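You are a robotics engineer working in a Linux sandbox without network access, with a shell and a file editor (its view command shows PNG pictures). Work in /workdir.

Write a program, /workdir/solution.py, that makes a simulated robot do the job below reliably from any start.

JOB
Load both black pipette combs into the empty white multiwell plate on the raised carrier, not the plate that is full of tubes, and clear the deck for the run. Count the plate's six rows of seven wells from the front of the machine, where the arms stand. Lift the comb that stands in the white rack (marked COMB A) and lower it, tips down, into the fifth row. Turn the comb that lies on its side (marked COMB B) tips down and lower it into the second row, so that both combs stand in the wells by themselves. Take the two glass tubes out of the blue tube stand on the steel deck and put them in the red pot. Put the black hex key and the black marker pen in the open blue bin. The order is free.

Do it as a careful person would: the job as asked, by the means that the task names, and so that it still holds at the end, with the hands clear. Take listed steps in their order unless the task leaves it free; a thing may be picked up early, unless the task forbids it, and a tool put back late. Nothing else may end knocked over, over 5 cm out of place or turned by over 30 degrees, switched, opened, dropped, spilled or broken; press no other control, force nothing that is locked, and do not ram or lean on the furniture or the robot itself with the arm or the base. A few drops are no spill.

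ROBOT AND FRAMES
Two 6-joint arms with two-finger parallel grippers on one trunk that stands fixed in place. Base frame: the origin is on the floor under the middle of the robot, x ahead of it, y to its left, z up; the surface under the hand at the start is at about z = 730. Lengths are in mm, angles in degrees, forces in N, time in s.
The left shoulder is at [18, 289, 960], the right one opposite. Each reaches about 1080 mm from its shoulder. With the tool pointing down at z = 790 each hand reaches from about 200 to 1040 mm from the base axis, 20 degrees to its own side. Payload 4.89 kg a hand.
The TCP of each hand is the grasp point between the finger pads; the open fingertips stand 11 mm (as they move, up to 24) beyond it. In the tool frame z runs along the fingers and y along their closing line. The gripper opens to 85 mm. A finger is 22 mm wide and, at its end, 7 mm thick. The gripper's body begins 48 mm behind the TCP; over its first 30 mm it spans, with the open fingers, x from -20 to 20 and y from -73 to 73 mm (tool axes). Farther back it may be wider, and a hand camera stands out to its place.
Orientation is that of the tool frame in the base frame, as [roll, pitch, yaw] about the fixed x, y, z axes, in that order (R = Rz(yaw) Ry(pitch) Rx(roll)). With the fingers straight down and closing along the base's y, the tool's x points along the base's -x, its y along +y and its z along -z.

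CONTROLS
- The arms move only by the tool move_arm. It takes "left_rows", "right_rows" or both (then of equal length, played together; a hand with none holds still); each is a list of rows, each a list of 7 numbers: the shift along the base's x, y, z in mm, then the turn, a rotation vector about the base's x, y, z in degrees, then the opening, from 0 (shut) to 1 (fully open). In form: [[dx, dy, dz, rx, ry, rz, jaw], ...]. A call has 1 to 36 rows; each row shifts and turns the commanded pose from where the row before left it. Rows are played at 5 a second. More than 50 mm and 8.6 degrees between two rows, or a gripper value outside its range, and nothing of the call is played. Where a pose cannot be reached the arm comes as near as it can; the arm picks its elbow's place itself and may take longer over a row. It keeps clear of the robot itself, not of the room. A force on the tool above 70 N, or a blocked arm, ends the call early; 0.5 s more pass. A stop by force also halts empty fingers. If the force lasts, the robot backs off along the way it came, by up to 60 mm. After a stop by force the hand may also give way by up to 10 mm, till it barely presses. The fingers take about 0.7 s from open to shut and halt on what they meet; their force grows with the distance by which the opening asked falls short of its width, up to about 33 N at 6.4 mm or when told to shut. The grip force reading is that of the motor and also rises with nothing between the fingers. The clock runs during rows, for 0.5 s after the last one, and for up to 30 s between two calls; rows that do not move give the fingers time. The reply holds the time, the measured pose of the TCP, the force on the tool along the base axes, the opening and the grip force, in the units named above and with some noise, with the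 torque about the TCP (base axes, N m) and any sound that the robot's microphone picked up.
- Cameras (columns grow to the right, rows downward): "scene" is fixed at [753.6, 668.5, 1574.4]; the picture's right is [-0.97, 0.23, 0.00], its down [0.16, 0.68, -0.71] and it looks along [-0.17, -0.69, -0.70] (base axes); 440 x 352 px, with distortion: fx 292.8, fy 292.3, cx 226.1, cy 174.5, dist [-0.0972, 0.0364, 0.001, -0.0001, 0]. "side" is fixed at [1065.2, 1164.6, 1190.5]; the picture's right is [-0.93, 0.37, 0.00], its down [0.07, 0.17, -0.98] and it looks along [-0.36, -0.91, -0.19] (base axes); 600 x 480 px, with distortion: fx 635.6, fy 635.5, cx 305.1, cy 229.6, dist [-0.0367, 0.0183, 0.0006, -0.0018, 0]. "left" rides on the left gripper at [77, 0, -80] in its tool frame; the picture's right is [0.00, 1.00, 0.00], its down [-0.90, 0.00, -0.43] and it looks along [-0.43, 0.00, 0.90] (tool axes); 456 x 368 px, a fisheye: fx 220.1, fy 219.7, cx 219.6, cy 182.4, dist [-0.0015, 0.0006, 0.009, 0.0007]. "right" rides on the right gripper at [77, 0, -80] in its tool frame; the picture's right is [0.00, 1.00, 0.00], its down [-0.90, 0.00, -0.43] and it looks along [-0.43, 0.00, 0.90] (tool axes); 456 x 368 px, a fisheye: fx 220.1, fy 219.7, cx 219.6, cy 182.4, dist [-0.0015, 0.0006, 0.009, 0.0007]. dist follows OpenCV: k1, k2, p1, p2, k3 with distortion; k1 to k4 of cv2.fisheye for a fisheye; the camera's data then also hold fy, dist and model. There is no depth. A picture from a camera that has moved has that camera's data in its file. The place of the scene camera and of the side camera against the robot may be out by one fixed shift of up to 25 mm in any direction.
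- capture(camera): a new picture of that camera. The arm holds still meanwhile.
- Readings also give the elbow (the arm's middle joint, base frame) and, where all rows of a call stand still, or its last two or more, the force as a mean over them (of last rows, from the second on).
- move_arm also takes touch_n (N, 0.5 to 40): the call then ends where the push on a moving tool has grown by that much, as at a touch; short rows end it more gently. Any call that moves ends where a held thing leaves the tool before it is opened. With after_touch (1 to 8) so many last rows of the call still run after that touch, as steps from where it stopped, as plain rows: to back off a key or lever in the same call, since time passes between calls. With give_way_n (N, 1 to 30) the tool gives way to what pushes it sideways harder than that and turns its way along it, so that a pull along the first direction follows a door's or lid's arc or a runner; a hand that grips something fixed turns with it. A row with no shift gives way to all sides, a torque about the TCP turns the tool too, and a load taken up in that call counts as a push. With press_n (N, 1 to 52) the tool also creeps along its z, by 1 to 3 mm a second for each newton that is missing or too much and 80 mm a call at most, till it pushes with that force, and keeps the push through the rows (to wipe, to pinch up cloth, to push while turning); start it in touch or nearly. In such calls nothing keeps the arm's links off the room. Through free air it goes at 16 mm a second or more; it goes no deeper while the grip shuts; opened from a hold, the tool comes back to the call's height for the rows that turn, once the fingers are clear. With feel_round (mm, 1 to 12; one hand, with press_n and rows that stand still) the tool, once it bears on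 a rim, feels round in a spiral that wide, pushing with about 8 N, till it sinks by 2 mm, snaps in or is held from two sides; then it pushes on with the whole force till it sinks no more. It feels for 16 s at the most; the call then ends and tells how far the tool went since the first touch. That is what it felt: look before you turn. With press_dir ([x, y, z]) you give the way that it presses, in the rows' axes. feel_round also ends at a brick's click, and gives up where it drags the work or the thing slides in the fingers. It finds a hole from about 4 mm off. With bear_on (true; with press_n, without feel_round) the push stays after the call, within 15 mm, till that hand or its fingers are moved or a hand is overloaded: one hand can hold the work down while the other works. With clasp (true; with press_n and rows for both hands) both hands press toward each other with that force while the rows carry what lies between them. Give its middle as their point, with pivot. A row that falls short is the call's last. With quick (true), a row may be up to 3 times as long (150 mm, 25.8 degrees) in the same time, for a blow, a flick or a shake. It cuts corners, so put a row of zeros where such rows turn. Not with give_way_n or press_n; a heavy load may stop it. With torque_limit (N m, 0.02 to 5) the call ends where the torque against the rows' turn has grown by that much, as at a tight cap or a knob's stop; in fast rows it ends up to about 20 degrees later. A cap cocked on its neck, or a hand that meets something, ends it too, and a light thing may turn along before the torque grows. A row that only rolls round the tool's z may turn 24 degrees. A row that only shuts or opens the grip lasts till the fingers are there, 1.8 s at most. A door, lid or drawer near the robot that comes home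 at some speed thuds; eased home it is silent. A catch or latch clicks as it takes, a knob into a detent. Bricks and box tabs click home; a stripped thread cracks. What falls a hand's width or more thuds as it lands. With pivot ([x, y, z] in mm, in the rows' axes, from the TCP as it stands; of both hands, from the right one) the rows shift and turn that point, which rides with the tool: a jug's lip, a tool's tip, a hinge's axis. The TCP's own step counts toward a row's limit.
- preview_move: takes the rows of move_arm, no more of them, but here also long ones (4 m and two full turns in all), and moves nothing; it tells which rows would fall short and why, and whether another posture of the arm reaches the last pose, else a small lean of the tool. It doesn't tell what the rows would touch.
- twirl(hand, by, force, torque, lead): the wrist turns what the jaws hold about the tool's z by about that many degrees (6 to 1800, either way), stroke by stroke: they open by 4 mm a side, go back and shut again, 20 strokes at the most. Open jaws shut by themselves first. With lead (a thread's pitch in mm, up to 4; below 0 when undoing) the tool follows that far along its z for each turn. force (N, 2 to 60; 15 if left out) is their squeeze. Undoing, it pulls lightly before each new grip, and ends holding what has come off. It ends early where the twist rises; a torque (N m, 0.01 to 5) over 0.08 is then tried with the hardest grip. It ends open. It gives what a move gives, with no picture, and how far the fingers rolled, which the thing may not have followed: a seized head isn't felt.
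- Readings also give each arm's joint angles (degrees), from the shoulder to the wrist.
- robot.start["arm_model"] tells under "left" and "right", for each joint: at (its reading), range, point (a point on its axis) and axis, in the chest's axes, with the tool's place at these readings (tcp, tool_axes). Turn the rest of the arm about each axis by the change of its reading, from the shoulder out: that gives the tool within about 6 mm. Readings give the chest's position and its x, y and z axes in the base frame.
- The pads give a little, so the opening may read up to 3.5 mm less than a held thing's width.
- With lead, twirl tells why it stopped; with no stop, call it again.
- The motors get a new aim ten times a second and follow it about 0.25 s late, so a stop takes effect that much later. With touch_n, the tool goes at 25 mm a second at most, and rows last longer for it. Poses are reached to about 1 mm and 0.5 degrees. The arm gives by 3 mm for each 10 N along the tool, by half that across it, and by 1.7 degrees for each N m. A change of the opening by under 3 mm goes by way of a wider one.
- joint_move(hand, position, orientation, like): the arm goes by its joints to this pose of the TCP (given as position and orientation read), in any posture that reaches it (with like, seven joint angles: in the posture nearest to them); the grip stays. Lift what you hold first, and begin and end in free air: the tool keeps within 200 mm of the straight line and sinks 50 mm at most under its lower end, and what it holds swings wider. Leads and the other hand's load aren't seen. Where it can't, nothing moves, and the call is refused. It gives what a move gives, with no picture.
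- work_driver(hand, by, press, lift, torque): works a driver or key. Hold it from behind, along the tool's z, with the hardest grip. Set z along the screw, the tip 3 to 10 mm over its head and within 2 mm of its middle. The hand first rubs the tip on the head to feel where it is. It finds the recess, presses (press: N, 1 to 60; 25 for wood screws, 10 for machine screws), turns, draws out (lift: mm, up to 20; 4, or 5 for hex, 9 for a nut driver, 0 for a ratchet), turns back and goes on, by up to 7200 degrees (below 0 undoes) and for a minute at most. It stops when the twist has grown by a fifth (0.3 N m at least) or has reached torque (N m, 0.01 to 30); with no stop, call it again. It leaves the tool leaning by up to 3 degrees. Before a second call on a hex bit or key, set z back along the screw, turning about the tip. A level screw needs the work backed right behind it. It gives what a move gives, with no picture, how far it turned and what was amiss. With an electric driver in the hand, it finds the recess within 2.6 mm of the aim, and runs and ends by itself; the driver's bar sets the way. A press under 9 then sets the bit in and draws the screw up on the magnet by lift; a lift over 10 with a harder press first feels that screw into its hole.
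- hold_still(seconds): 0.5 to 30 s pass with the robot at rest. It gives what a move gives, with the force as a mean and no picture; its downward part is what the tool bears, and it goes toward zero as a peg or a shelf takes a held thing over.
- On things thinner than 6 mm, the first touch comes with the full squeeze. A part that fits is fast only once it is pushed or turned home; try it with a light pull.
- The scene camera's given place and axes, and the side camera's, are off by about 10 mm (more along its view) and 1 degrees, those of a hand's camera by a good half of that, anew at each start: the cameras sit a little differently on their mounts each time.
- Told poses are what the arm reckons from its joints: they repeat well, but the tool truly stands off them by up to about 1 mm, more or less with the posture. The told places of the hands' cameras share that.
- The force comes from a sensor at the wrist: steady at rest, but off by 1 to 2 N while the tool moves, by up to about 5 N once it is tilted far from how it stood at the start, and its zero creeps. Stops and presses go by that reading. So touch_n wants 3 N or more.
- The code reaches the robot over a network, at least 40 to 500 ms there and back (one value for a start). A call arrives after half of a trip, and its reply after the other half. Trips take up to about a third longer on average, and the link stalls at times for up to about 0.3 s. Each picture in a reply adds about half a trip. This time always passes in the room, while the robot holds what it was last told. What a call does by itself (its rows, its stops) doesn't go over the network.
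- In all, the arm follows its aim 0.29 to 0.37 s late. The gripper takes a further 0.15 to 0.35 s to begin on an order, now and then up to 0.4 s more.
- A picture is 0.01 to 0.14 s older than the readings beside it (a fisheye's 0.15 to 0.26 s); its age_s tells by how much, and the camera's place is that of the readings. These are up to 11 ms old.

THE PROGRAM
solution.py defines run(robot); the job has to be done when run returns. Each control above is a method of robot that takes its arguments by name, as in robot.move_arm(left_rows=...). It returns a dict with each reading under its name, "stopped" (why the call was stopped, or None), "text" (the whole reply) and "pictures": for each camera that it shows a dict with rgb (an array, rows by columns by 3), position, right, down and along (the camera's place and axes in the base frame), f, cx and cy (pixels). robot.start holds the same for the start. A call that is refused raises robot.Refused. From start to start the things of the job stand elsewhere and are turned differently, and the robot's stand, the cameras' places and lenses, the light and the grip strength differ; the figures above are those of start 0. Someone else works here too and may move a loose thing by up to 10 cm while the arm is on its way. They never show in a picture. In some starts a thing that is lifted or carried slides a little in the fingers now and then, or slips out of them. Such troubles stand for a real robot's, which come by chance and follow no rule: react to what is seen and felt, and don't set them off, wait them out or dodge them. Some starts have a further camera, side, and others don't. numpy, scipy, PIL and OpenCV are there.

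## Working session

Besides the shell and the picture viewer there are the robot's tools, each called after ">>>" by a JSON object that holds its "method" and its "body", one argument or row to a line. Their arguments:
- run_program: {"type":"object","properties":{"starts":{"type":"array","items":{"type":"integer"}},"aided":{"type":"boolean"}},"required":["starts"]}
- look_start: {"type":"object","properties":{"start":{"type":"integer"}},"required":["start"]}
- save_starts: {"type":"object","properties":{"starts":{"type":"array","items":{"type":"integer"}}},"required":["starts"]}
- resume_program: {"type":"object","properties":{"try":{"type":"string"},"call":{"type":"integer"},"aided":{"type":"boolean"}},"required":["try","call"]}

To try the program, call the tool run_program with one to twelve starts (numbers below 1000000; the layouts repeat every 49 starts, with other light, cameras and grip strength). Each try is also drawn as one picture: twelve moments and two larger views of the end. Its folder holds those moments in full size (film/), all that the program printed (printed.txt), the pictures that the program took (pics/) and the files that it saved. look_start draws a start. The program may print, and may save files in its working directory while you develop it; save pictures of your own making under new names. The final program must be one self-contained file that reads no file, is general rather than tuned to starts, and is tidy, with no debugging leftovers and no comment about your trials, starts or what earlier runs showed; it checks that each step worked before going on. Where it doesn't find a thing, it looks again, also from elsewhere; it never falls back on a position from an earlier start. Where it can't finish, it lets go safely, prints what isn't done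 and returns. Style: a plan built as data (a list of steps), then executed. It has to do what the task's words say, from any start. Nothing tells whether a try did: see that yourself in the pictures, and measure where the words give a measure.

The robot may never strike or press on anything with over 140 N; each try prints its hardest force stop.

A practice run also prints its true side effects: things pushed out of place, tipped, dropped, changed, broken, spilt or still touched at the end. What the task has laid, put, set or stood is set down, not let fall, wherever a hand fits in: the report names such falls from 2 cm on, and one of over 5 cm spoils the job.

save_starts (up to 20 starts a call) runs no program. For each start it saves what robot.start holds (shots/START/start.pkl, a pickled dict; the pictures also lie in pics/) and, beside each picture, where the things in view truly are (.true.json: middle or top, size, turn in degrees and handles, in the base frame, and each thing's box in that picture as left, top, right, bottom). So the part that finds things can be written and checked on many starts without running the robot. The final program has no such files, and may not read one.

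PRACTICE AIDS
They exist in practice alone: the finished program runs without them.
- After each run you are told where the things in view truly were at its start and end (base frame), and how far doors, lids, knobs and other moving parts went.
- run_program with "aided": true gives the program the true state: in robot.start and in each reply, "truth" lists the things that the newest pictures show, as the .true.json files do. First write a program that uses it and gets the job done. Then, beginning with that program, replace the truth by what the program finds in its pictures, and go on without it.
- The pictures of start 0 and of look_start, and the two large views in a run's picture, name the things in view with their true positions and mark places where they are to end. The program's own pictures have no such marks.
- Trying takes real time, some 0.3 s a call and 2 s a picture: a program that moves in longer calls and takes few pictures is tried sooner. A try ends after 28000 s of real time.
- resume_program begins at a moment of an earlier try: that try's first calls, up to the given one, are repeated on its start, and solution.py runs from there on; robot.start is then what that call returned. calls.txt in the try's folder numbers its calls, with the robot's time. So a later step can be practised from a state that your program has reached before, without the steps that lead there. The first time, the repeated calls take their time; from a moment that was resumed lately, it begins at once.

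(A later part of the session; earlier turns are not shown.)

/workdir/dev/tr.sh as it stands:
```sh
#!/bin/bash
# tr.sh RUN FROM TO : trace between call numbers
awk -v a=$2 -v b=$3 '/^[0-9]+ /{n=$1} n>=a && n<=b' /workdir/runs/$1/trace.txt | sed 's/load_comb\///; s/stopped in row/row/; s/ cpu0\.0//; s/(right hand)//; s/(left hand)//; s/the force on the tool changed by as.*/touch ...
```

>>> {"method": "run_program", "body": {
  "starts": [235,242,206,210,241,243,244],
  "aided": true
}}

```text
start 235: the program ran to its end; ended at 3442 s after 546 calls; force stops 1, the hardest at 70 N; side effects: none; picture: runs/041_start235/film.png
truly, at the start (base frame, mm): pipette comb middle [550.0, 290.0, 815.0], turned -90.0 degrees; left plate fifth row top [826.0, -233.0, 964.0], turned -90.0 degrees; pipette comb middle [815.0, 41.0, 751.0], turned -82.0 degrees; left plate second row top [736.0, -233.0, 964.0], turned -90.0 degrees; glass tube middle [550.0, -286.0, 788.0], turned -90.0 degrees; reject pot middle [441.0, -271.0, 773.0], turned -160.0 degrees; glass tube middle [550.0, -358.0, 788.0], turned -90.0 degrees; hex key middle [568.0, -89.0, 732.0], turned -9.0 degrees; parts bin middle [325.0, -29.0, 792.0], turned -2.0 degrees; marker pen middle [308.0, -310.0, 739.0], turned 130.0 degrees; glass tube middle [705.0, -400.0, 955.0], turned -90.0 degrees; glass tube middle [705.0, -428.0, 955.0], turned -90.0 degrees; glass tube middle [705.0, -457.0, 955.0], turned -90.0 degrees; glass tube middle [736.0, -400.0, 955.0], turned -90.0 degrees; glass tube middle [705.0, -485.0, 955.0], turned -90.0 degrees; glass tube middle [736.0, -428.0, 955.0], turned -90.0 degrees
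truly, at the end (base frame, mm): pipette comb middle [758.0, -143.0, 1017.0], turned -81.0 degrees; left plate fifth row top [826.0, -232.0, 964.0], turned -90.0 degrees; pipette comb middle [836.0, -233.0, 1045.0], turned -90.0 degrees; left plate second row top [735.0, -232.0, 964.0], turned -90.0 degrees; glass tube middle [417.0, -269.0, 778.0], turned -119.0 degrees; reject pot middle [441.0, -271.0, 773.0], turned -160.0 degrees; glass tube middle [465.0, -273.0, 778.0], turned -118.0 degrees; hex key middle [538.0, -32.0, 746.0], turned 34.0 degrees; parts bin middle [325.0, -29.0, 792.0], turned -2.0 degrees; marker pen middle [327.0, -28.0, 743.0], turned 88.0 degrees; spray bottle trigger middle [536.0, 753.0, 955.0], turned to -0.0 degrees (shut 0.0, open 20.0); glass tube middle [705.0, -570.0, 955.0], turned -90.0 degrees; glass tube middle [705.0, -542.0, 955.0], turned -90.0 degrees
truly, parts that move: spray bottle trigger turns from 0 (shut) to 20 (open) degrees: -0 at the start, -0 to -0 on the way, -0 at the end; plate carrier turns from 0 (shut) to 180 (open) degrees: 0 at the start, 0 to 0 on the way, 0 at the end; black feed screw turns from 0 (shut) to 360 (open) degrees: -0 at the start, -0 to -0 on the way, -0 at the end; digital scale tare button slides from 0 (shut) to 2 (open) mm: -0 at the start, -0 to -0 on the way, -0 at the end; lift column slides from 0 (shut) to 120 (open) mm: -0 at the start, -0 to -0 on the way, -0 at the end
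[100] hex key into the bin: the fingers missed the key
[101] right arm: stopped in row 5 (right hand): the held thing left the tool; the commanded pose is now the measured one
[111] hex key into the bin: the fingers missed the key
[112] right arm: stopped in row 5 (right hand): the held thing left the tool; the commanded pose is now the measured one
[123] hex key into the bin: the key slipped out of the fingers
[124] right arm: stopped in row 5 (right hand): the held thing left the tool; the commanded pose is now the measured one
[141] hex key into the bin: the key slipped out of the fingers
[155] hex key into the bin: the key slipped out of the fingers
[231] hex key into the bin: the key is nowhere to be seen
[260] comb A into the fifth row: the comb A slipped out of the fingers
[304] comb A into the fifth row: no way to take comb A as it lies
[306] comb A into the fifth row: no way to take comb A as it lies
[308] comb A into the fifth row: no way to take comb A as it lies
[310] comb A into the fifth row: no way to take comb A as it lies
[312] comb A into the fifth row: no way to take comb A as it lies
[314] comb A into the fifth row: no way to take comb A as it lies
[316] comb A into the fifth row: no way to take comb A as it lies
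[395] comb B into the second row: the comb B is nowhere to be seen
[459] comb B into the second row: the comb B is nowhere to be seen
[478] comb A still in its row: the comb A slipped out of the fingers
[499] comb A still in its row: the comb A slipped out of the fingers
[520] comb A still in its row: the comb A slipped out of the fingers
[546] not done: hex key into the bin; comb A into the fifth row; comb B into the second row

start 242: the program ran to its end; ended at 602 s after 205 calls; force stops 0; side effects: none; picture: runs/041_start242/film.png
truly, at the start (base frame, mm): pipette comb middle [650.0, 340.0, 815.0], turned -90.0 degrees; left plate fifth row top [926.0, -183.0, 964.0], turned -90.0 degrees; pipette comb middle [915.0, 91.0, 751.0], turned -82.0 degrees; left plate second row top [836.0, -183.0, 964.0], turned -90.0 degrees; glass tube middle [650.0, -236.0, 788.0], turned -90.0 degrees; reject pot middle [489.0, -547.0, 773.0], turned 31.0 degrees; glass tube middle [650.0, -308.0, 788.0], turned -90.0 degrees; hex key middle [722.0, -155.0, 732.0], turned -98.0 degrees; parts bin middle [452.0, 178.0, 792.0], turned 1.0 degrees; marker pen middle [437.0, 13.0, 739.0], turned 14.0 degrees; glass tube middle [805.0, -350.0, 955.0], turned -90.0 degrees; glass tube middle [805.0, -378.0, 955.0], turned -90.0 degrees; glass tube middle [805.0, -407.0, 955.0], turned -90.0 degrees
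truly, at the end (base frame, mm): pipette comb middle [944.0, -183.0, 1043.0], turned -90.0 degrees; left plate fifth row top [927.0, -183.0, 964.0], turned -90.0 degrees; pipette comb middle [853.0, -183.0, 1043.0], turned -90.0 degrees; left plate second row top [836.0, -183.0, 964.0], turned -90.0 degrees; glass tube middle [513.0, -546.0, 778.0], turned -119.0 degrees; reject pot middle [489.0, -547.0, 773.0], turned 31.0 degrees; glass tube middle [466.0, -550.0, 778.0], turned -119.0 degrees; hex key middle [434.0, 194.0, 736.0], turned 89.0 degrees; parts bin middle [452.0, 178.0, 792.0], turned 1.0 degrees; marker pen middle [463.0, 205.0, 742.0], turned 87.0 degrees
truly, parts that move: spray bottle trigger turns from 0 (shut) to 20 (open) degrees: -0 at the start, -0 to -0 on the way, -0 at the end; plate carrier turns from 0 (shut) to 180 (open) degrees: 0 at the start, 0 to 0 on the way, -0 at the end; digital scale tare button slides from 0 (shut) to 2 (open) mm: -0 at the start, -0 to -0 on the way, -0 at the end; black feed screw turns from 0 (shut) to 360 (open) degrees: -0 at the start, -0 to -0 on the way, -0 at the end; reset button slides from 0 (shut) to 4 (open) mm: -0 at the start, -0 to -0 on the way, -0 at the end; feed button slides from 0 (shut) to 4 (open) mm: -0 at the start, -0 to -0 on the way, -0 at the end; main switch turns from 0 (shut) to 90 (open) degrees: 90 at the start, 90 to 90 on the way, 90 at the end; lift column slides from 0 (shut) to 120 (open) mm: -0 at the start, -0 to -0 on the way, -0 at the end
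[205] the job is done

start 206: the program ran to its end; ended at 605 s after 220 calls; force stops 0; side effects: none; picture: runs/041_start206/film.png
truly, at the start (base frame, mm): pipette comb middle [650.0, 390.0, 815.0], turned -90.0 degrees; left plate fifth row top [926.0, -133.0, 964.0], turned -90.0 degrees; pipette comb middle [915.0, 141.0, 751.0], turned -82.0 degrees; left plate second row top [835.0, -133.0, 964.0], turned -90.0 degrees; glass tube middle [650.0, -186.0, 788.0], turned -90.0 degrees; reject pot middle [500.0, -347.0, 773.0], turned -27.0 degrees; glass tube middle [650.0, -258.0, 788.0], turned -90.0 degrees; hex key middle [740.0, -11.0, 732.0], turned -111.0 degrees; parts bin middle [452.0, 189.0, 792.0], turned -166.0 degrees; marker pen middle [505.0, -217.0, 739.0], turned 0.0 degrees; glass tube middle [805.0, -300.0, 955.0], turned -90.0 degrees; glass tube middle [805.0, -328.0, 955.0], turned -90.0 degrees; glass tube middle [805.0, -357.0, 955.0], turned -90.0 degrees; glass tube middle [805.0, -385.0, 955.0], turned -90.0 degrees; glass tube middle [805.0, -414.0, 955.0], turned -90.0 degrees; glass tube middle [836.0, -300.0, 955.0], turned -90.0 degrees
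truly, at the end (base frame, mm): pipette comb middle [944.0, -133.0, 1043.0], turned -90.0 degrees; pipette comb middle [853.0, -133.0, 1043.0], turned -90.0 degrees; left plate second row top [836.0, -133.0, 964.0], turned -90.0 degrees; glass tube middle [476.0, -346.0, 778.0], turned -125.0 degrees; reject pot middle [500.0, -347.0, 773.0], turned -27.0 degrees; glass tube middle [524.0, -350.0, 778.0], turned -119.0 degrees; hex key middle [466.0, 206.0, 736.0], turned -77.0 degrees; parts bin middle [452.0, 189.0, 792.0], turned -166.0 degrees; marker pen middle [442.0, 188.0, 742.0], turned -75.0 degrees
truly, parts that move: plate carrier turns from 0 (shut) to 180 (open) degrees: 0 at the start, 0 to 0 on the way, -0 at the end; black feed screw turns from 0 (shut) to 360 (open) degrees: -0 at the start, -0 to -0 on the way, -0 at the end; digital scale tare button slides from 0 (shut) to 2 (open) mm: -0 at the start, -0 to -0 on the way, -0 at the end; spray bottle trigger turns from 0 (shut) to 20 (open) degrees: -0 at the start, -0 to -0 on the way, -0 at the end; lift column slides from 0 (shut) to 120 (open) mm: -0 at the start, -0 to -0 on the way, -0 at the end; far left machine door turns from 0 (shut) to 100 (open) degrees: 0 at the start, 0 to 0 on the way, 0 at the end; middle left machine door turns from 0 (shut) to 100 (open) degrees: 0 at the start, 0 to 0 on the way, 0 at the end
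[117] hex key into the bin: the fingers missed the key
[220] the job is done

start 210: the program ran to its end; ended at 582 s after 202 calls; force stops 0; side effects: none; picture: runs/041_start210/film.png
truly, at the start (base frame, mm): pipette comb middle [650.0, 340.0, 815.0], turned -90.0 degrees; left plate fifth row top [926.0, -183.0, 964.0], turned -90.0 degrees; pipette comb middle [915.0, 91.0, 751.0], turned -82.0 degrees; left plate second row top [836.0, -183.0, 964.0], turned -90.0 degrees; glass tube middle [650.0, -236.0, 788.0], turned -90.0 degrees; reject pot middle [451.0, -453.0, 773.0], turned 27.0 degrees; glass tube middle [650.0, -308.0, 788.0], turned -90.0 degrees; hex key middle [730.0, -90.0, 732.0], turned -114.0 degrees; parts bin middle [440.0, 179.0, 792.0], turned 149.0 degrees; marker pen middle [536.0, -309.0, 739.0], turned 128.0 degrees; glass tube middle [805.0, -350.0, 955.0], turned -90.0 degrees; glass tube middle [805.0, -378.0, 955.0], turned -90.0 degrees; glass tube middle [805.0, -407.0, 955.0], turned -90.0 degrees; glass tube middle [805.0, -435.0, 955.0], turned -90.0 degrees; glass tube middle [836.0, -350.0, 955.0], turned -90.0 degrees
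truly, at the end (base frame, mm): pipette comb middle [944.0, -183.0, 1043.0], turned -90.0 degrees; pipette comb middle [853.0, -183.0, 1043.0], turned -90.0 degrees; left plate second row top [836.0, -183.0, 964.0], turned -90.0 degrees; glass tube middle [475.0, -452.0, 778.0], turned -119.0 degrees; reject pot middle [451.0, -453.0, 773.0], turned 27.0 degrees; glass tube middle [427.0, -453.0, 778.0], turned -120.0 degrees; hex key middle [463.0, 181.0, 736.0], turned -121.0 degrees; parts bin middle [440.0, 179.0, 792.0], turned 149.0 degrees; marker pen middle [434.0, 184.0, 742.0], turned -121.0 degrees
truly, parts that move: spray bottle trigger turns from 0 (shut) to 20 (open) degrees: -0 at the start, -0 to -0 on the way, -0 at the end; plate carrier turns from 0 (shut) to 180 (open) degrees: 0 at the start, 0 to 0 on the way, -0 at the end; black feed screw turns from 0 (shut) to 360 (open) degrees: -0 at the start, -0 to -0 on the way, -0 at the end; digital scale tare button slides from 0 (shut) to 2 (open) mm: -0 at the start, -0 to -0 on the way, -0 at the end; reset button slides from 0 (shut) to 4 (open) mm: -0 at the start, -0 to -0 on the way, -0 at the end; feed button slides from 0 (shut) to 4 (open) mm: -0 at the start, -0 to -0 on the way, -0 at the end; lift column slides from 0 (shut) to 120 (open) mm: -0 at the start, -0 to -0 on the way, -0 at the end
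[202] the job is done

start 241: the program ran to its end; ended at 533 s after 192 calls; force stops 0; side effects: none; picture: runs/041_start241/film.png
truly, at the start (base frame, mm): pipette comb middle [600.0, 390.0, 815.0], turned -90.0 degrees; pipette comb middle [865.0, 141.0, 751.0], turned -82.0 degrees; left plate second row top [785.0, -133.0, 964.0], turned -90.0 degrees; glass tube middle [600.0, -186.0, 788.0], turned -90.0 degrees; reject pot middle [414.0, -209.0, 773.0], turned 84.0 degrees; glass tube middle [600.0, -258.0, 788.0], turned -90.0 degrees; hex key middle [459.0, -66.0, 732.0], turned 107.0 degrees; parts bin middle [417.0, 169.0, 792.0], turned 179.0 degrees; marker pen middle [531.0, -97.0, 739.0], turned -98.0 degrees; glass tube middle [755.0, -328.0, 955.0], turned -90.0 degrees; glass tube middle [755.0, -357.0, 955.0], turned -90.0 degrees; glass tube middle [755.0, -300.0, 955.0], turned -90.0 degrees; glass tube middle [755.0, -385.0, 955.0], turned -90.0 degrees; glass tube middle [755.0, -414.0, 955.0], turned -90.0 degrees; glass tube middle [786.0, -329.0, 955.0], turned -90.0 degrees; glass tube middle [786.0, -357.0, 955.0], turned -90.0 degrees
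truly, at the end (base frame, mm): pipette comb middle [894.0, -134.0, 1043.0], turned -90.0 degrees; pipette comb middle [803.0, -134.0, 1043.0], turned -90.0 degrees; left plate second row top [786.0, -134.0, 964.0], turned -90.0 degrees; glass tube middle [438.0, -209.0, 778.0], turned -99.0 degrees; reject pot middle [414.0, -209.0, 773.0], turned 84.0 degrees; glass tube middle [391.0, -213.0, 778.0], turned -108.0 degrees; hex key middle [443.0, 164.0, 736.0], turned -96.0 degrees; parts bin middle [417.0, 169.0, 792.0], turned 179.0 degrees; marker pen middle [407.0, 168.0, 742.0], turned -94.0 degrees
truly, parts that move: plate carrier turns from 0 (shut) to 180 (open) degrees: 0 at the start, 0 to 0 on the way, -0 at the end; spray bottle trigger turns from 0 (shut) to 20 (open) degrees: -0 at the start, -0 to -0 on the way, -0 at the end; black feed screw turns from 0 (shut) to 360 (open) degrees: -0 at the start, -0 to -0 on the way, -0 at the end; digital scale tare button slides from 0 (shut) to 2 (open) mm: -0 at the start, -0 to -0 on the way, -0 at the end; lift column slides from 0 (shut) to 120 (open) mm: -0 at the start, -0 to -0 on the way, -0 at the end
[110] hex key into the bin: the key slipped out of the fingers
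[111] right arm: stopped in row 1 (right hand): the held thing left the tool; the commanded pose is now the measured one
[192] the job is done

start 243: the program ran to its end; ended at 607 s after 196 calls; force stops 0; side effects: none; picture: runs/041_start243/film.png
truly, at the start (base frame, mm): pipette comb middle [650.0, 340.0, 815.0], turned -90.0 degrees; left plate fifth row top [926.0, -183.0, 964.0], turned -90.0 degrees; pipette comb middle [915.0, 91.0, 751.0], turned -82.0 degrees; left plate second row top [835.0, -183.0, 964.0], turned -90.0 degrees; glass tube middle [650.0, -236.0, 788.0], turned -90.0 degrees; reject pot middle [499.0, -460.0, 773.0], turned 40.0 degrees; glass tube middle [650.0, -308.0, 788.0], turned -90.0 degrees; hex key middle [554.0, -62.0, 732.0], turned 155.0 degrees; parts bin middle [460.0, 200.0, 792.0], turned 0.0 degrees; marker pen middle [433.0, -15.0, 739.0], turned 92.0 degrees; glass tube middle [805.0, -350.0, 955.0], turned -90.0 degrees; glass tube middle [805.0, -378.0, 955.0], turned -90.0 degrees; glass tube middle [805.0, -407.0, 955.0], turned -90.0 degrees; glass tube middle [836.0, -350.0, 955.0], turned -90.0 degrees; glass tube middle [805.0, -435.0, 955.0], turned -90.0 degrees; glass tube middle [836.0, -379.0, 955.0], turned -90.0 degrees
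truly, at the end (base frame, mm): pipette comb middle [944.0, -183.0, 1043.0], turned -90.0 degrees; left plate fifth row top [927.0, -183.0, 964.0], turned -90.0 degrees; pipette comb middle [853.0, -183.0, 1043.0], turned -90.0 degrees; left plate second row top [836.0, -183.0, 964.0], turned -90.0 degrees; glass tube middle [475.0, -460.0, 777.0], turned -142.0 degrees; reject pot middle [499.0, -460.0, 773.0], turned 40.0 degrees; glass tube middle [523.0, -465.0, 778.0], turned -120.0 degrees; hex key middle [445.0, 188.0, 736.0], turned 89.0 degrees; parts bin middle [460.0, 200.0, 792.0], turned 0.0 degrees; marker pen middle [460.0, 198.0, 748.0], turned 90.0 degrees; spray bottle trigger middle [636.0, 802.0, 955.0], turned to -0.0 degrees (shut 0.0, open 20.0)
truly, parts that move: plate carrier turns from 0 (shut) to 180 (open) degrees: 0 at the start, 0 to 0 on the way, -0 at the end; spray bottle trigger turns from 0 (shut) to 20 (open) degrees: -0 at the start, -0 to -0 on the way, -0 at the end; black feed screw turns from 0 (shut) to 360 (open) degrees: -0 at the start, -0 to -0 on the way, -0 at the end; digital scale tare button slides from 0 (shut) to 2 (open) mm: -0 at the start, -0 to -0 on the way, -0 at the end; reset button slides from 0 (shut) to 4 (open) mm: -0 at the start, -0 to -0 on the way, -0 at the end; lift column slides from 0 (shut) to 120 (open) mm: -0 at the start, -0 to -0 on the way, -0 at the end; middle left machine door turns from 0 (shut) to 100 (open) degrees: 0 at the start, 0 to 0 on the way, 0 at the end; far left machine door turns from 0 (shut) to 100 (open) degrees: 0 at the start, 0 to 0 on the way, 0 at the end
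[196] the job is done

start 244: the program ran to its end; ended at 589 s after 210 calls; force stops 0; side effects: none; picture: runs/041_start244/film.png
truly, at the start (base frame, mm): pipette comb middle [600.0, 290.0, 815.0], turned -90.0 degrees; left plate fifth row top [876.0, -233.0, 964.0], turned -90.0 degrees; pipette comb middle [865.0, 41.0, 751.0], turned -82.0 degrees; left plate second row top [785.0, -233.0, 964.0], turned -90.0 degrees; glass tube middle [600.0, -286.0, 788.0], turned -90.0 degrees; reject pot middle [422.0, -548.0, 773.0], turned 81.0 degrees; glass tube middle [600.0, -358.0, 788.0], turned -90.0 degrees; hex key middle [651.0, -146.0, 732.0], turned 8.0 degrees; parts bin middle [371.0, 85.0, 792.0], turned 166.0 degrees; marker pen middle [420.0, -237.0, 739.0], turned 154.0 degrees
truly, at the end (base frame, mm): pipette comb middle [894.0, -233.0, 1043.0], turned -90.0 degrees; left plate fifth row top [877.0, -233.0, 964.0], turned -90.0 degrees; pipette comb middle [803.0, -233.0, 1043.0], turned -90.0 degrees; left plate second row top [786.0, -233.0, 964.0], turned -90.0 degrees; glass tube middle [446.0, -547.0, 778.0], turned -115.0 degrees; reject pot middle [422.0, -548.0, 773.0], turned 81.0 degrees; glass tube middle [398.0, -550.0, 778.0], turned -122.0 degrees; hex key middle [385.0, 65.0, 736.0], turned -105.0 degrees; parts bin middle [371.0, 85.0, 792.0], turned 166.0 degrees; marker pen middle [362.0, 91.0, 742.0], turned -105.0 degrees; spray bottle trigger middle [586.0, 752.0, 955.0], turned to -0.0 degrees (shut 0.0, open 20.0)
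truly, parts that move: spray bottle trigger turns from 0 (shut) to 20 (open) degrees: -0 at the start, -0 to -0 on the way, -0 at the end; plate carrier turns from 0 (shut) to 180 (open) degrees: 0 at the start, 0 to 0 on the way, -0 at the end; black feed screw turns from 0 (shut) to 360 (open) degrees: -0 at the start, -0 to -0 on the way, -0 at the end; digital scale tare button slides from 0 (shut) to 2 (open) mm: -0 at the start, -0 to -0 on the way, -0 at the end; lift column slides from 0 (shut) to 120 (open) mm: -0 at the start, -0 to -0 on the way, -0 at the end; reset button slides from 0 (shut) to 4 (open) mm: -0 at the start, -0 to -0 on the way, -0 at the end; feed button slides from 0 (shut) to 4 (open) mm: -0 at the start, -0 to -0 on the way, -0 at the end; far left machine door turns from 0 (shut) to 100 (open) degrees: 0 at the start, 0 to 0 on the way, 0 at the end
[210] the job is done
```

```bash
cd /workdir; dev/tr.sh 041_start235 93 157 200 | grep -v "accept\|spot\|PIC\|close_in\|travel n" | sed 's/attempt\/stow\///; s/ T\[[^]]*\]//; s/; the comm.*//' | cut -c1-150
```

```text
      note: key [565.0 -104.1 730.0] yaw-8.9  ERR[-0.6 0.2 0.5] tyaw-9.0 tilt0/0.0
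98 t280 r slide_clear/pinch/feel n12 -> [574.7 -104.7 755.8] F[-0.4 -0.1 0.8] gap14.3 g0.1 STOP row 10 : touch
99 t281 r slide_clear/pinch/press n4 -> [574.7 -104.7 755.7] F[-1.6 -0.5 5.1] gap14.3 g0.2
100 t284 r slide_clear/pinch/take/grip/stay n3 -> [575.4 -105.0 759.6] F[-1.2 -1.2 14.0] gap0.0 g31.0
## hex key into the bin: the fingers missed the key
101 t285 r attempt/recover/line n9 -> [572.5 -105.1 770.1] F[-0.4 0.4 -0.2] gap0.0 g33.2 STOP row 5 : the held thing left the tool
## right arm: row 5 : the held thing left the tool
      note: key [564.2 -104.2 730.0] yaw-9.2  ERR[-0.3 0.1 0.5] tyaw-9.0 tilt0/0.0
      note: key [564.6 -103.6 730.0] yaw-8.7  ERR[-0.0 0.7 0.5] tyaw-9.0 tilt0/0.0
109 t303 r slide_clear/pinch/feel n12 -> [574.4 -104.8 755.7] F[-0.1 -0.1 0.2] gap14.8 g0.1 STOP row 10 : touch
110 t305 r slide_clear/pinch/press n4 -> [574.4 -104.7 755.7] F[-1.3 -0.2 4.9] gap14.8 g0.4
111 t307 r slide_clear/pinch/take/grip/stay n3 -> [575.4 -104.5 759.8] F[-1.9 -1.5 14.0] gap0.0 g30.8
## hex key into the bin: the fingers missed the key
112 t308 r attempt/recover/line n9 -> [571.1 -104.7 769.4] F[-0.3 0.2 0.2] gap0.0 g32.7 STOP row 5 : the held thing left the tool
## right arm: row 5 : the held thing left the tool
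      note: key [563.7 -103.0 730.0] yaw-9.0  ERR[0.1 0.3 0.5] tyaw-9.0 tilt0/0.0
      note: key [563.0 -103.3 730.0] yaw-9.1  ERR[-0.5 0.0 0.5] tyaw-9.0 tilt0/0.0
120 t326 r slide_clear/pinch/feel n12 -> [572.7 -104.3 755.7] F[-0.2 -0.2 0.7] gap14.8 g0.3 STOP row 11 : touch
121 t328 r slide_clear/pinch/press n4 -> [572.7 -104.3 755.7] F[-1.4 -0.8 5.1] gap14.8 g0.0
122 t330 r slide_clear/pinch/take/grip/stay n3 -> [573.0 -104.0 759.2] F[-3.3 -1.6 14.6] gap2.5 g34.3
      note: key None
123 t334 r slide_clear/slide/carry n14 -> [527.5 -105.0 759.9] F[3.7 -0.7 13.9] gap0.0 g30.8
      note: key None
## hex key into the bin: the key slipped out of the fingers
124 t336 r attempt/recover/line n9 -> [521.6 -104.1 769.1] F[-0.4 0.1 -0.2] gap0.0 g29.9 STOP row 5 : the held thing left the tool
## right arm: row 5 : the held thing left the tool
      note: key [515.2 -100.3 730.0] yaw-31.8  ERR[-0.6 0.9 0.5] tyaw-32.0 tilt0/0.0
      note: key [515.5 -100.1 730.0] yaw-31.8  ERR[-0.3 1.0 0.5] tyaw-32.0 tilt0/0.0
      note: key [515.6 -99.9 730.0] yaw-32.2  ERR[-0.1 1.3 0.5] tyaw-32.0 tilt0/0.0
134 t361 r pinch/feel n12 -> [503.1 -92.0 754.5] F[-0.1 0.1 0.8] gap14.8 g0.2 STOP row 11 : touch
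135 t362 r pinch/press n4 -> [503.1 -92.0 754.4] F[-1.0 -0.3 5.2] gap15.1 g0.1
136 t364 r pinch/take/grip/stay n3 -> [503.3 -92.1 754.3] F[-1.1 -1.7 5.7] gap5.9 g38.8
      note: key None
137 t366 r seat_key/press n4 -> [503.3 -92.1 754.3] F[-4.9 -2.5 18.5] gap5.9 g39.7
138 t369 r seat_key n10 -> [509.0 -95.3 756.1] F[-1.8 0.2 16.5] gap5.9 g39.3
139 t372 r seat_key n10 -> [503.6 -92.3 754.3] F[-0.9 -3.4 15.6] gap5.3 g38.6
140 t373 r seat_key/press n4 -> [503.0 -91.7 754.2] F[0.7 -0.1 4.9] gap5.3 g38.7
141 t375 r carry n7 -> [502.6 -93.0 823.8] F[-0.3 0.3 -0.1] gap0.0 g32.2 STOP row 7 : the held thing left the tool
      note: key None
## hex key into the bin: the key slipped out of the fingers
142 t378 r attempt/recover/line n9 -> [502.2 -93.4 912.6] F[-0.2 0.4 -0.4] gap0.0 g31.7
      note: key [534.7 -29.0 730.0] yaw42.7  ERR[0.2 0.4 -1.5] tyaw43.0 tilt1/0.0
      note: key [534.5 -28.6 730.0] yaw42.5  ERR[0.0 0.8 -1.5] tyaw43.0 tilt1/0.0
      note: key [533.9 -29.3 730.0] yaw42.1  ERR[-0.5 0.2 -1.5] tyaw43.0 tilt1/0.0
151 t399 r pinch/feel n11 -> [522.3 -38.8 755.8] F[-0.1 0.1 1.1] gap14.8 g0.0 STOP row 8 : touch
152 t401 r pinch/press n4 -> [522.6 -38.6 755.6] F[-0.7 -0.7 4.9] gap14.8 g0.0
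153 t403 r pinch/take/grip/stay n3 -> [522.6 -38.1 755.5] F[-0.8 0.4 4.9] gap5.9 g39.2
      note: key None
154 t404 r seat_key/press n4 -> [523.4 -38.0 755.3] F[-2.8 -1.6 17.0] gap5.9 g39.0
155 t406 r seat_key n10 -> [524.9 -37.0 759.7] F[-2.2 -1.9 9.9] gap0.0 g32.9 STOP row 5 : the force on the tool passed its limit 
      note: key None
## hex key into the bin: the key slipped out of the fingers
156 t408 r attempt/recover/line n9 -> [529.6 -33.0 846.7] F[0.3 0.5 -0.2] gap0.0 g32.5
```

```bash
cd /workdir && dev/tr.sh 041_start235 248 320 200 | grep -v "accept\|spot\|PIC\|close_in\|in_rack\|across_rack" | sed 's/attempt\///; s/ T\[[^]]*\]//; s/; the comm.*//' | cut -c1-170; ls -l --time-style=full-iso runs/041_*/trace.txt | cut -c30-
```

```text
248 t721 r stow/lay_in_bin/let_go/grip/stay n3 -> [325.3 -28.0 769.2] F[0.0 0.6 0.5] gap27.7 g0.1
249 t724 r stow/lay_in_bin/let_go/line n10 -> [325.7 -28.2 919.6] F[0.3 0.5 0.0] gap27.7 g0.1
250 t727 r stow/lies_in_bin/look_at/travel n9 -> [329.9 -19.9 926.3] F[-0.1 0.3 0.2] gap27.7 g0.0
      note: bin [324.7 -27.5 730.0] yaw-92.5  ERR[-0.3 1.5 0.5] tyaw-2.0 tilt0/0.0
      note: pen [325.3 -27.5 735.0] yaw87.4  ERR[-1.7 0.5 1.0] tyaw88.0 tilt0/0.0
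## done: marker pen into the bin
252 t732 r take_standing/approach/arrive/travel n13 -> [506.3 254.2 957.7] F[-1.1 0.1 -1.0] gap54.9 g0.1
      standing: comb A 0.52 [533.4 290.0 735.6] yaw-0.1 z[0.076 0.0 0.997] ERR[-0.5 0.0 0.1] tyaw-90.0 tilt5/4.4 dyaw-0.1 H[-1.5 0.0 -0.1] cpu0.4
      note: comb A [533.4 290.0 735.6] yaw-0.1 z[0.076 0.0 0.997] ERR[-0.5 0.0 0.1] tyaw-90.0 tilt5/4.4 dyaw-0.1 H[-1.5 0.0 -0.1]
256 t739 r take_standing/take/grip/stay n3 -> [561.8 289.5 880.9] F[0.3 0.5 -0.3] gap24.9 g40.7
      note: comb A None
257 t743 r take_standing/carry n14 -> [551.1 289.9 1002.3] F[-0.8 0.1 -5.3] gap24.9 g40.6
      measure_held_comb: [535.6 291.5 828.7] yaw0.6 z[0.016 0.003 1.0] ERR[-0.2 -0.1 0.0] tyaw-90.0 tilt2/0.9 dyaw0.6 H[-0.7 0.1 0.4] cpu2.1
259 t748 r seat/travel n5 -> [551.2 290.2 1073.5] F[-0.7 -0.2 -5.2] gap24.9 g40.7
260 t753 r seat/travel n27 -> [833.3 -179.7 1261.4] F[-1.0 1.8 0.0] gap0.0 g33.1 STOP row 26 : the held thing left the tool
      note: comb A None
## comb A into the fifth row: the comb A slipped out of the fingers
261 t756 r stands_in_row/look_at/travel n9 -> [791.6 -239.6 1260.7] F[0.1 0.3 0.8] gap0.0 g33.0
      standing: comb A 0.14 [827.3 -232.3 963.0] yaw-0.2 z[0.041 0.001 0.999] ERR[81.6 -91.3 28.0] tyaw-82.0 tilt90/2.4 dyaw-8.2 H[149.6 -84.3 81.2] cpu0.3
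      standing: comb A 0.20 [824.0 -232.6 963.3] yaw179.7 z[-0.044 -0.001 0.999] ERR[51.5 -91.6 28.3] tyaw-82.0 tilt90/2.5 dyaw-8.3 H[101.4 -84.6 81.4] cpu0.2
263 t760 r stands_in_row/look_at/travel n10 -> [790.2 -236.8 1262.1] F[-0.6 0.1 0.3] gap0.0 g33.1
      standing: comb A 0.14 [824.5 -232.9 964.5] yaw0.5 z[0.193 0.002 0.981] ERR[90.9 -91.7 26.6] tyaw-82.0 tilt90/11.1 dyaw-7.5 H[167.7 -84.5 77.7] cpu0.3
      standing: comb A 0.19 [828.6 -232.7 964.2] yaw179.7 z[-0.207 0.001 0.978] ERR[43.2 -91.6 25.9] tyaw-82.0 tilt90/12.0 dyaw-8.3 H[83.5 -84.5 76.8] cpu0.2
265 t765 r stands_in_row/look_at/travel n15 -> [790.8 -245.0 1261.7] F[-0.1 0.2 0.2] gap0.0 g33.1
      standing: comb A 0.15 [825.7 -232.5 963.5] yaw0.3 z[0.116 0.002 0.993] ERR[85.9 -91.3 27.3] tyaw-82.0 tilt90/6.7 dyaw-7.7 H[158.3 -84.1 79.6] cpu0.3
      standing: comb A 0.19 [823.9 -232.4 964.1] yaw-179.7 z[-0.002 0.001 1.0] ERR[54.7 -91.4 29.6] tyaw-82.0 tilt90/0.1 dyaw-7.7 H[107.0 -84.4 83.0] cpu0.2
267 t771 r locate/look_at/travel n14 -> [462.8 -220.2 1161.9] F[-0.9 -0.4 -0.3] gap0.0 g33.0
268 t774 r locate/look_at/travel n12 -> [607.0 -147.6 912.0] F[-1.1 -0.4 -0.4] gap0.0 g32.9
270 t782 r locate/look_at/travel n10 -> [462.9 -219.3 1162.2] F[-1.3 -0.6 -0.9] gap0.0 g33.1
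271 t785 r locate/look_at/travel n13 -> [712.8 -256.9 1260.8] F[-0.7 0.5 0.4] gap0.0 g32.8
      standing: comb A 0.17 [702.3 -233.1 965.8] yaw-179.5 z[0.142 -0.0 0.99] ERR[-55.1 -92.2 31.9] tyaw-82.0 tilt90/8.2 dyaw-7.5 H[5.9 -85.3 85.7] cpu0.2
      standing: comb A 0.18 [735.3 -232.8 963.9] yaw179.9 z[0.01 -0.001 1.0] ERR[-32.9 -91.8 29.5] tyaw-82.0 tilt90/0.6 dyaw-8.1 H[20.2 -84.8 83.0] cpu0.2
      standing: comb A 0.22 [743.6 -232.6 976.5] yaw-0.1 z[-0.591 -0.0 0.807] ERR[-54.9 -91.6 32.3] tyaw-82.0 tilt90/36.2 dyaw-8.1 H[-25.8 -84.6 78.2] cpu0.2
      standing: comb A 0.19 [739.5 -233.0 966.3] yaw179.8 z[-0.187 -0.0 0.982] ERR[-44.4 -92.0 28.5] tyaw-82.0 tilt90/10.8 dyaw-8.1 H[-2.9 -85.0 79.7] cpu0.2
      standing: comb A 0.17 [703.9 -232.1 971.2] yaw0.4 z[-0.126 0.003 0.992] ERR[-55.3 -90.8 37.3] tyaw-82.0 tilt90/7.3 dyaw-7.6 H[2.6 -83.5 91.2] cpu0.2
      standing: comb A 0.17 [708.7 -232.8 967.6] yaw179.7 z[-0.241 -0.0 0.97] ERR[-79.4 -91.8 28.4] tyaw-82.0 tilt90/14.0 dyaw-8.3 H[-41.0 -84.7 78.5] cpu0.2
      standing: comb A 0.19 [771.2 -232.2 967.9] yaw179.7 z[-0.322 0.002 0.947] ERR[-23.2 -91.0 25.9] tyaw-82.0 tilt90/18.8 dyaw-8.3 H[10.5 -83.9 74.1] cpu0.2
      standing: comb A 0.20 [788.5 -232.8 973.2] yaw-179.8 z[0.485 0.001 0.875] ERR[59.7 -91.7 33.4] tyaw-82.0 tilt90/29.0 dyaw-7.8 H[141.9 -84.7 82.6] cpu0.2
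      standing: comb A 0.17 [857.2 -232.9 964.7] yaw180.0 z[-0.063 -0.0 0.998] ERR[83.1 -92.0 29.4] tyaw-82.0 tilt90/3.6 dyaw-8.0 H[131.9 -85.0 82.3] cpu0.2
      standing: comb A 0.14 [860.5 -232.8 966.3] yaw-0.1 z[-0.193 0.0 0.981] ERR[95.7 -91.8 32.2] tyaw-82.0 tilt90/11.2 dyaw-8.1 H[149.6 -84.8 85.8] cpu0.2
      note: comb A [993.3 384.3 761.0] yaw154.2 z[0.831 -0.557 -0.0] ERR[245.1 298.5 0.0] tyaw-82.0 tilt90/90.0 dyaw-41.8 H[235.6 257.3 -0.5]
273 t820 r locate/look_closely/use/park/travel n20 -> [320.6 -599.8 1180.4] F[0.5 -0.2 0.6] gap0.0 g32.8
274 t826 l locate/look_closely/look_at/travel n24 -> [855.8 355.2 923.4] F[-0.3 1.4 0.1] gap85.1 g0.1
276 t831 l locate/look_closely/look_at/travel n4 -> [856.3 355.5 993.9] F[-0.7 0.9 -0.7] gap85.1 g0.0
277 t834 l locate/look_closely/look_at/travel n13 -> [899.6 323.8 1070.1] F[-0.3 0.5 0.3] gap85.1 g0.1
      note: comb A None
279 t852 l locate/use/park/travel n24 -> [320.9 600.3 1179.8] F[0.1 0.7 0.3] gap85.1 g0.0
280 t859 r locate/look_at/travel n28 -> [772.9 -131.0 1077.1] F[-0.5 0.1 0.4] gap0.0 g33.2
      standing: comb A 0.16 [862.4 -233.0 968.5] yaw179.9 z[-0.296 -0.001 0.955] ERR[70.0 -92.0 27.4] tyaw-82.0 tilt90/17.2 dyaw-8.1 H[105.2 -85.0 76.3] cpu0.2
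      standing: comb A 0.12 [832.3 -232.9 972.0] yaw-0.5 z[-0.406 -0.001 0.914] ERR[49.8 -92.0 34.6] tyaw-82.0 tilt90/23.9 dyaw-8.4 H[90.6 -85.1 85.6] cpu0.3
      standing: comb A 0.16 [861.7 -232.7 969.8] yaw179.8 z[-0.301 0.0 0.954] ERR[68.9 -91.6 28.6] tyaw-82.0 tilt90/17.5 dyaw-8.2 H[103.8 -84.5 77.3] cpu0.2
      standing: comb A 0.12 [739.0 -233.8 974.3] yaw0.4 z[-0.415 -0.005 0.91] ERR[-44.3 -93.1 36.6] tyaw-82.0 tilt90/24.5 dyaw-7.5 H[-4.1 -86.4 87.5] cpu0.2
      standing: comb A 0.10 [736.2 -232.8 964.1] yaw-179.7 z[0.008 0.0 1.0] ERR[-32.1 -91.9 29.7] tyaw-82.0 tilt90/0.5 dyaw-7.7 H[20.9 -84.9 83.2] cpu0.2
      standing: comb A 0.14 [820.2 -233.1 968.7] yaw0.0 z[0.317 0.0 0.948] ERR[96.2 -92.1 26.9] tyaw-82.0 tilt90/18.5 dyaw-8.0 H[180.3 -85.1 75.2] cpu0.2
      standing: comb A 0.11 [740.7 -233.4 971.8] yaw0.6 z[-0.42 -0.002 0.907] ERR[-43.1 -92.5 34.0] tyaw-82.0 tilt90/24.9 dyaw-7.5 H[-3.2 -85.6 84.8] cpu0.2
      standing: comb A 0.11 [709.8 -233.7 966.0] yaw0.0 z[-0.252 -0.0 0.968] ERR[-59.8 -92.7 31.4] tyaw-82.0 tilt90/14.6 dyaw-8.0 H[-9.5 -85.7 84.7] cpu0.2
      standing: comb A 0.17 [818.1 -232.9 975.2] yaw-179.9 z[0.579 0.001 0.816] ERR[97.6 -91.8 31.6] tyaw-82.0 tilt90/35.4 dyaw-7.9 H[185.7 -84.7 77.9] cpu0.2
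      standing: comb A 0.11 [703.6 -233.2 964.6] yaw-179.9 z[0.079 -0.002 0.997] ERR[-59.0 -92.3 30.7] tyaw-82.0 tilt90/4.5 dyaw-7.9 H[-1.8 -85.4 84.5] cpu0.2
282 t883 r locate/look_at/travel n8 -> [632.9 -142.3 1076.6] F[0.3 0.3 1.0] gap0.0 g33.1
284 t900 r locate/use/park/travel n22 -> [319.6 -600.6 1180.5] F[0.6 0.4 0.8] gap0.0 g33.2
285 t907 l locate/look_at/travel n30 -> [810.8 126.7 1008.8] F[-1.0 0.6 0.4] gap85.1 g0.1
287 t929 l locate/use/park/travel n28 -> [320.2 600.2 1180.5] F[-0.1 0.7 0.8] gap85.1 g0.2
288 t933 r locate/look_at/travel n15 -> [611.2 -448.1 1077.1] F[0.0 -0.3 0.8] gap0.0 g32.6
290 t949 r locate/use/park/travel n13 -> [319.4 -600.0 1180.3] F[0.3 0.3 0.7] gap0.0 g33.4
291 t955 l locate/look_at/travel n25 -> [666.0 155.9 1018.5] F[0.6 0.5 1.3] gap85.1 g0.1
293 t991 l locate/use/park/travel n23 -> [320.2 600.0 1180.2] F[0.4 0.1 0.8] gap85.1 g0.0
294 t996 r locate/look_at/travel n20 -> [437.7 -138.8 1018.4] F[0.1 -0.5 0.8] gap0.0 g32.9
296 t1012 r locate/look_at/travel n12 -> [435.6 -429.8 1018.2] F[0.5 0.2 0.5] gap0.0 g32.9
298 t1031 r locate/use/park/travel n9 -> [319.3 -600.2 1180.3] F[0.3 -0.6 0.7] gap0.0 g33.4
299 t1036 l locate/look_at/travel n20 -> [456.9 158.5 1019.5] F[0.4 0.3 0.6] gap85.1 g0.1
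301 t1070 l locate/look_at/travel n16 -> [865.4 380.9 1017.7] F[0.1 0.0 0.8] gap85.1 g0.1
      note: comb A [732.6 51.5 736.4] yaw-171.8 z[0.989 0.129 0.065] ERR[-3.4 20.9 0.6] tyaw-82.0 tilt90/86.3 dyaw-0.6 H[-3.9 20.5 17.0]
303 t1092 l locate/look_closely/look_at/travel n13 -> [816.9 59.8 962.6] F[0.1 0.3 1.2] gap85.1 g0.0
      note: comb A [729.1 33.3 736.7] yaw-171.4 z[0.988 0.136 0.067] ERR[-7.0 3.2 1.0] tyaw-82.0 tilt90/86.2 dyaw-0.2 H[-7.6 3.2 17.5]
## comb A into the fifth row: no way to take comb A as it lies
305 t1109 l locate/look_closely/look_at/travel n5 -> [813.9 42.3 962.4] F[-0.7 0.2 0.4] gap85.1 g0.0
      note: comb A [728.8 32.2 736.8] yaw-171.5 z[0.988 0.136 0.069] ERR[-7.3 2.1 1.3] tyaw-82.0 tilt90/86.1 dyaw-0.2 H[-8.0 2.1 17.9]
## comb A into the fifth row: no way to take comb A as it lies
307 t1125 l locate/look_closely/look_at/travel n5 -> [813.6 41.8 962.1] F[0.3 0.2 0.8] gap85.1 g0.1
      note: comb A [728.8 32.7 737.0] yaw-171.4 z[0.988 0.135 0.071] ERR[-7.4 2.5 1.6] tyaw-82.0 tilt90/85.9 dyaw-0.2 H[-8.0 2.4 18.3]
## comb A into the fifth row: no way to take comb A as it lies
309 t1141 l locate/look_closely/look_at/travel n5 -> [813.6 41.6 963.0] F[-0.2 -0.3 0.5] gap85.1 g0.1
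      note: comb A [728.9 32.4 737.2] yaw-171.5 z[0.988 0.136 0.074] ERR[-7.3 2.2 2.1] tyaw-82.0 tilt90/85.8 dyaw-0.2 H[-8.0 2.3 18.9]
## comb A into the fifth row: no way to take comb A as it lies
311 t1158 l locate/look_closely/look_at/travel n5 -> [813.6 41.6 963.5] F[0.7 0.7 0.6] gap85.1 g0.0
      note: comb A [728.9 32.3 737.4] yaw-171.5 z[0.988 0.136 0.076] ERR[-7.3 2.1 2.6] tyaw-82.0 tilt90/85.6 dyaw-0.2 H[-8.1 2.1 19.6]
## comb A into the fifth row: no way to take comb A as it lies
313 t1174 l locate/look_closely/look_at/travel n5 -> [813.9 40.8 963.4] F[0.2 0.1 0.6] gap85.1 g0.0
      note: comb A [728.7 32.5 737.8] yaw-171.2 z[0.988 0.136 0.08] ERR[-7.6 2.4 3.1] tyaw-82.0 tilt90/85.4 dyaw-0.2 H[-8.4 2.4 20.4]
## comb A into the fifth row: no way to take comb A as it lies
315 t1189 l locate/look_closely/look_at/travel n5 -> [812.7 41.1 964.2] F[0.1 0.2 0.1] gap85.1 g0.0
      note: comb A [728.8 32.7 738.0] yaw-171.3 z[0.987 0.135 0.083] ERR[-7.5 2.4 3.6] tyaw-82.0 tilt90/85.3 dyaw-0.2 H[-8.3 2.4 21.0]
## comb A into the fifth row: no way to take comb A as it lies
317 t1205 l locate/look_closely/look_at/travel n5 -> [820.0 40.1 961.5] F[-0.6 0.1 0.8] gap85.1 g0.1
319 t1219 l locate/look_closely/look_at/travel n9 -> [783.4 37.4 1107.4] F[0.0 0.8 0.3] gap85.1 g0.1
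      note: comb B None
24 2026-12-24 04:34:09.542358389 +0000 runs/041_start206/trace.txt
90 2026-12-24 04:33:46.330825640 +0000 runs/041_start210/trace.txt
22 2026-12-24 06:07:03.580397450 +0000 runs/041_start235/trace.txt
51 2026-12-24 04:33:44.243696594 +0000 runs/041_start241/trace.txt
07 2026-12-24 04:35:32.179601156 +0000 runs/041_start242/trace.txt
37 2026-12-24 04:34:04.895182725 +0000 runs/041_start243/trace.txt
49 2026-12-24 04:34:03.097808229 +0000 runs/041_start244/trace.txt
```

```bash
cd /workdir && grep -n "^27[0-2] \|^28[0-3] \|^26[0-9] " runs/041_start235/trace.txt | grep PIC; dev/tr.sh 041_start235 272 272 100 | grep -v standing; dev/tr.sh 041_start235 281 281 100 | grep -v standing; sed -n 1,110p src/p4_things.py | sed -n '/^class Thing/,/^def best_fit/p' | head -100
```

```text
494:262 PIC81 right attempt/load_comb/stands_in_row/look_at
499:264 PIC82 right attempt/load_comb/stands_in_row/look_at
504:266 PIC83 right attempt/load_comb/stands_in_row/look_at
510:269 PIC84 right attempt/load_comb/locate/look_at
516:272 PIC85 right attempt/load_comb/locate/look_at
554:281 PIC88 right attempt/load_comb/locate/look_at
571:283 PIC89 right attempt/load_comb/locate/look_at
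272 PIC85 right attempt/locate/look_at
      spot: comb A 0.33 cpu5.6
      spot: comb A 0.27 cpu8.0
      spot: comb A 0.23 cpu5.5
      spot: comb A 0.25 cpu6.8
      note: comb A [993.3 384.3 761.0] yaw154.2 z[0.831 -0.557 -0.0] ERR[245.1 298.5 0.0] tyaw-82.0 
      accept: comb A 0.33 True
281 PIC88 right attempt/locate/look_at
      spot: comb A 0.17 cpu3.9
      spot: comb A 0.27 cpu5.8
      spot: comb A 0.20 cpu3.6
      spot: comb A 0.17 cpu3.9
      accept: comb A 0.27 False
class Thing:
    """A kind of thing: its shape, the room it takes, how it can lie, and the least score of a true fit.

    After a turn by the period it looks the same.
    """

    def __init__(self, shape, bulk, rests, least, period=360):
        self.shape, self.bulk, self.rests, self.least, self.period = shape, bulk, rests, least, period
        self.middle = (shape.corners.min(0) + shape.corners.max(0)) / 2
        self.radius = np.linalg.norm(shape.corners - self.middle, axis=1).max()
        self.points = np.vstack([box_points(*box[:2], 14) for box in bulk])

    def lowest(self, pose):
        return apply(pose, self.shape.corners)[:, 2].min()

    def track(self, views, pose, reach=2.0, free=False):
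        """(score, pose) of the best fit within some grains of a pose; on the same level unless free."""
        spread = reach * self.shape.grain
        swing = np.degrees(spread / self.radius) if self.period else 0.0
        return self.shape.search(views, pose, [spread, spread, spread * free, swing * free, swing * free, swing],
                                 shift(apply(pose, self.middle)))

    def settle(self, views, score, pose):
        """Follow a fit out of its level for as long as it gets better."""
        for _ in range(4 * (pose is not None)):
            more, free = self.track(views, pose, 0.8, free=True)
            if more < score + 0.01:
                break
            score, pose = more, free
        return score, pose

    def guesses(self, view, rest, level, allowed):
        """Rough (agreement, pose) pairs: the best few for each patch of marks in a picture."""
        step, found = 1.3 * self.shape.grain, []
        lever = np.linalg.norm(self.shape.corners - rest.mark, axis=1).max()
        stride = 30 / np.ceil(30 / np.degrees(1.3 * step / lever))
        fan = sorted(np.arange(stride / 2 - 15, 15, stride), key=abs) if self.period else [0]
        mark = apply(rest.attitude, rest.mark)
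        centred = shift(-mark[:2], level - min(self.lowest(rest.attitude), 0)) @ rest.attitude
        spots = view.on_level(view.marks(rest.layer), apply(centred, rest.mark)[2])
        steep = unit(view.eye - spots)[:, 2] > 0.6
        spots = np.unique(np.round(spots[steep & allowed(spots) & view.shows(spots), :2] / step), axis=0)
        patches = np.floor(spots * step / 90)
        for patch in np.unique(patches, axis=0):
            here, best = spots[(patches == patch).all(1)] * step, []
            here = here[np.argsort(np.linalg.norm(here - here.mean(0), axis=1))]
            for yaw in range(0, self.period or 1, 30):
                trials = np.repeat([turn(Z, yaw + more) @ centred for more in fan], len(here), axis=0)
                trials[:, :2, 3] += np.tile(here, (len(fan), 1))
                value = self.shape.agreement([view], trials, 1.0)
                best.append((value.max(), trials[value.argmax()]))
            found += sorted(best, key=lambda guess: -guess[0])[:4]
        return found

    def spot(self, views, rest, level, allowed):
        """(score, pose) of the best fit anywhere in the pictures that is allowed."""
        def showing(pose):
            return [view for view in views if view.shows(apply(pose, [rest.mark]))[0]]

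        guesses = [(value + self.shape.agreement(showing(pose), pose[None], 1.0)[0], pose)
                   for view in views for value, pose in self.guesses(view, rest, level, allowed)
                   if showing(pose) and allowed(apply(pose, self.points)).mean() > 0.7]
        tried = []
        for _, pose in sorted(guesses, key=lambda guess: -guess[0]):
            if len(tried) < 8 and all(np.any(np.greater(apart(pose, other), (self.shape.grain, 10)))
                                      for other in tried):
                tried.append(pose)
        return best_fit(self.track(showing(pose), pose, 1.2) for pose in tried)


def pipette(y=0.0):
    """The parts of one glass tube that stands on its white tip."""
    return [rod(0, y, 4, 3.4, 17.1, PLAIN, crease=0), rod(0, y, 7.3, 25.6, 90.3, GLASS, opaque=False, crease=0),
            rod(0, y, 11.5, 90.3, 92, PLAIN, opaque=False, crease=0)]


def comb_shape():
    """Origin at the middle tip, x from the glass toward the back plate, z along the handle."""
    parts = [block((0, -100, 61), (25, 100, 89.9), BLACK, crease=0),
             block((9.6, -100, 52.5), (25, 100, 62), BLACK, crease=0),
             block((11.5, -100, 87), (25, 100, 100.3), BLACK, crease=0),
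             block((25, -100, 60.5), (30.2, 100, 100.3), PLAIN), block((11.5, -100, 100.3), (30.2, 100, 105.2), PLAIN),
             block((5.1, -51.5, 105.2), (30.6, 51.5, 114), CREAM), block((2.7, -29, 114), (31, 29, 120.8), CREAM),
             block((-0.5, -100, 76.8), (0.5, 100, 81.2), WHITE, crease=0), rod(HANDLE_X, 0, 12.5, 120.8, 161, PLAIN)]
    for y in WELLS.holes[:7, 1]:
        parts += pipette(y) + [rod(0, y, 8.2, 76.8, 81.2, GLASS, crease=0)]
    return Shape(parts, 6.0)


def bin_shape():
    """Origin under the middle of the floor, x toward the low front."""
    blue = dict(look=[(BLUE, 1, 1.0)], crease=0)
    walls = [prism([(side * 66, 0), (side * 70, 0), (side * 75, 124.5), (side * 71, 124.5)], -114, 114,
                   pose=turn(unit(X + Y + Z), 120), **blue) for side in (-1, 1)]
    return Shape(walls + [block((-111, -69, 0), (111, 69, 5), **blue), block((111, -69, 0), (117, 69, 69), **blue),
                          block((-112, -72, 0), (-110, 72, 114), **blue),
                          block((-117, -74, 113), (-107, 74, 124.5), **blue)], 14.0)
```

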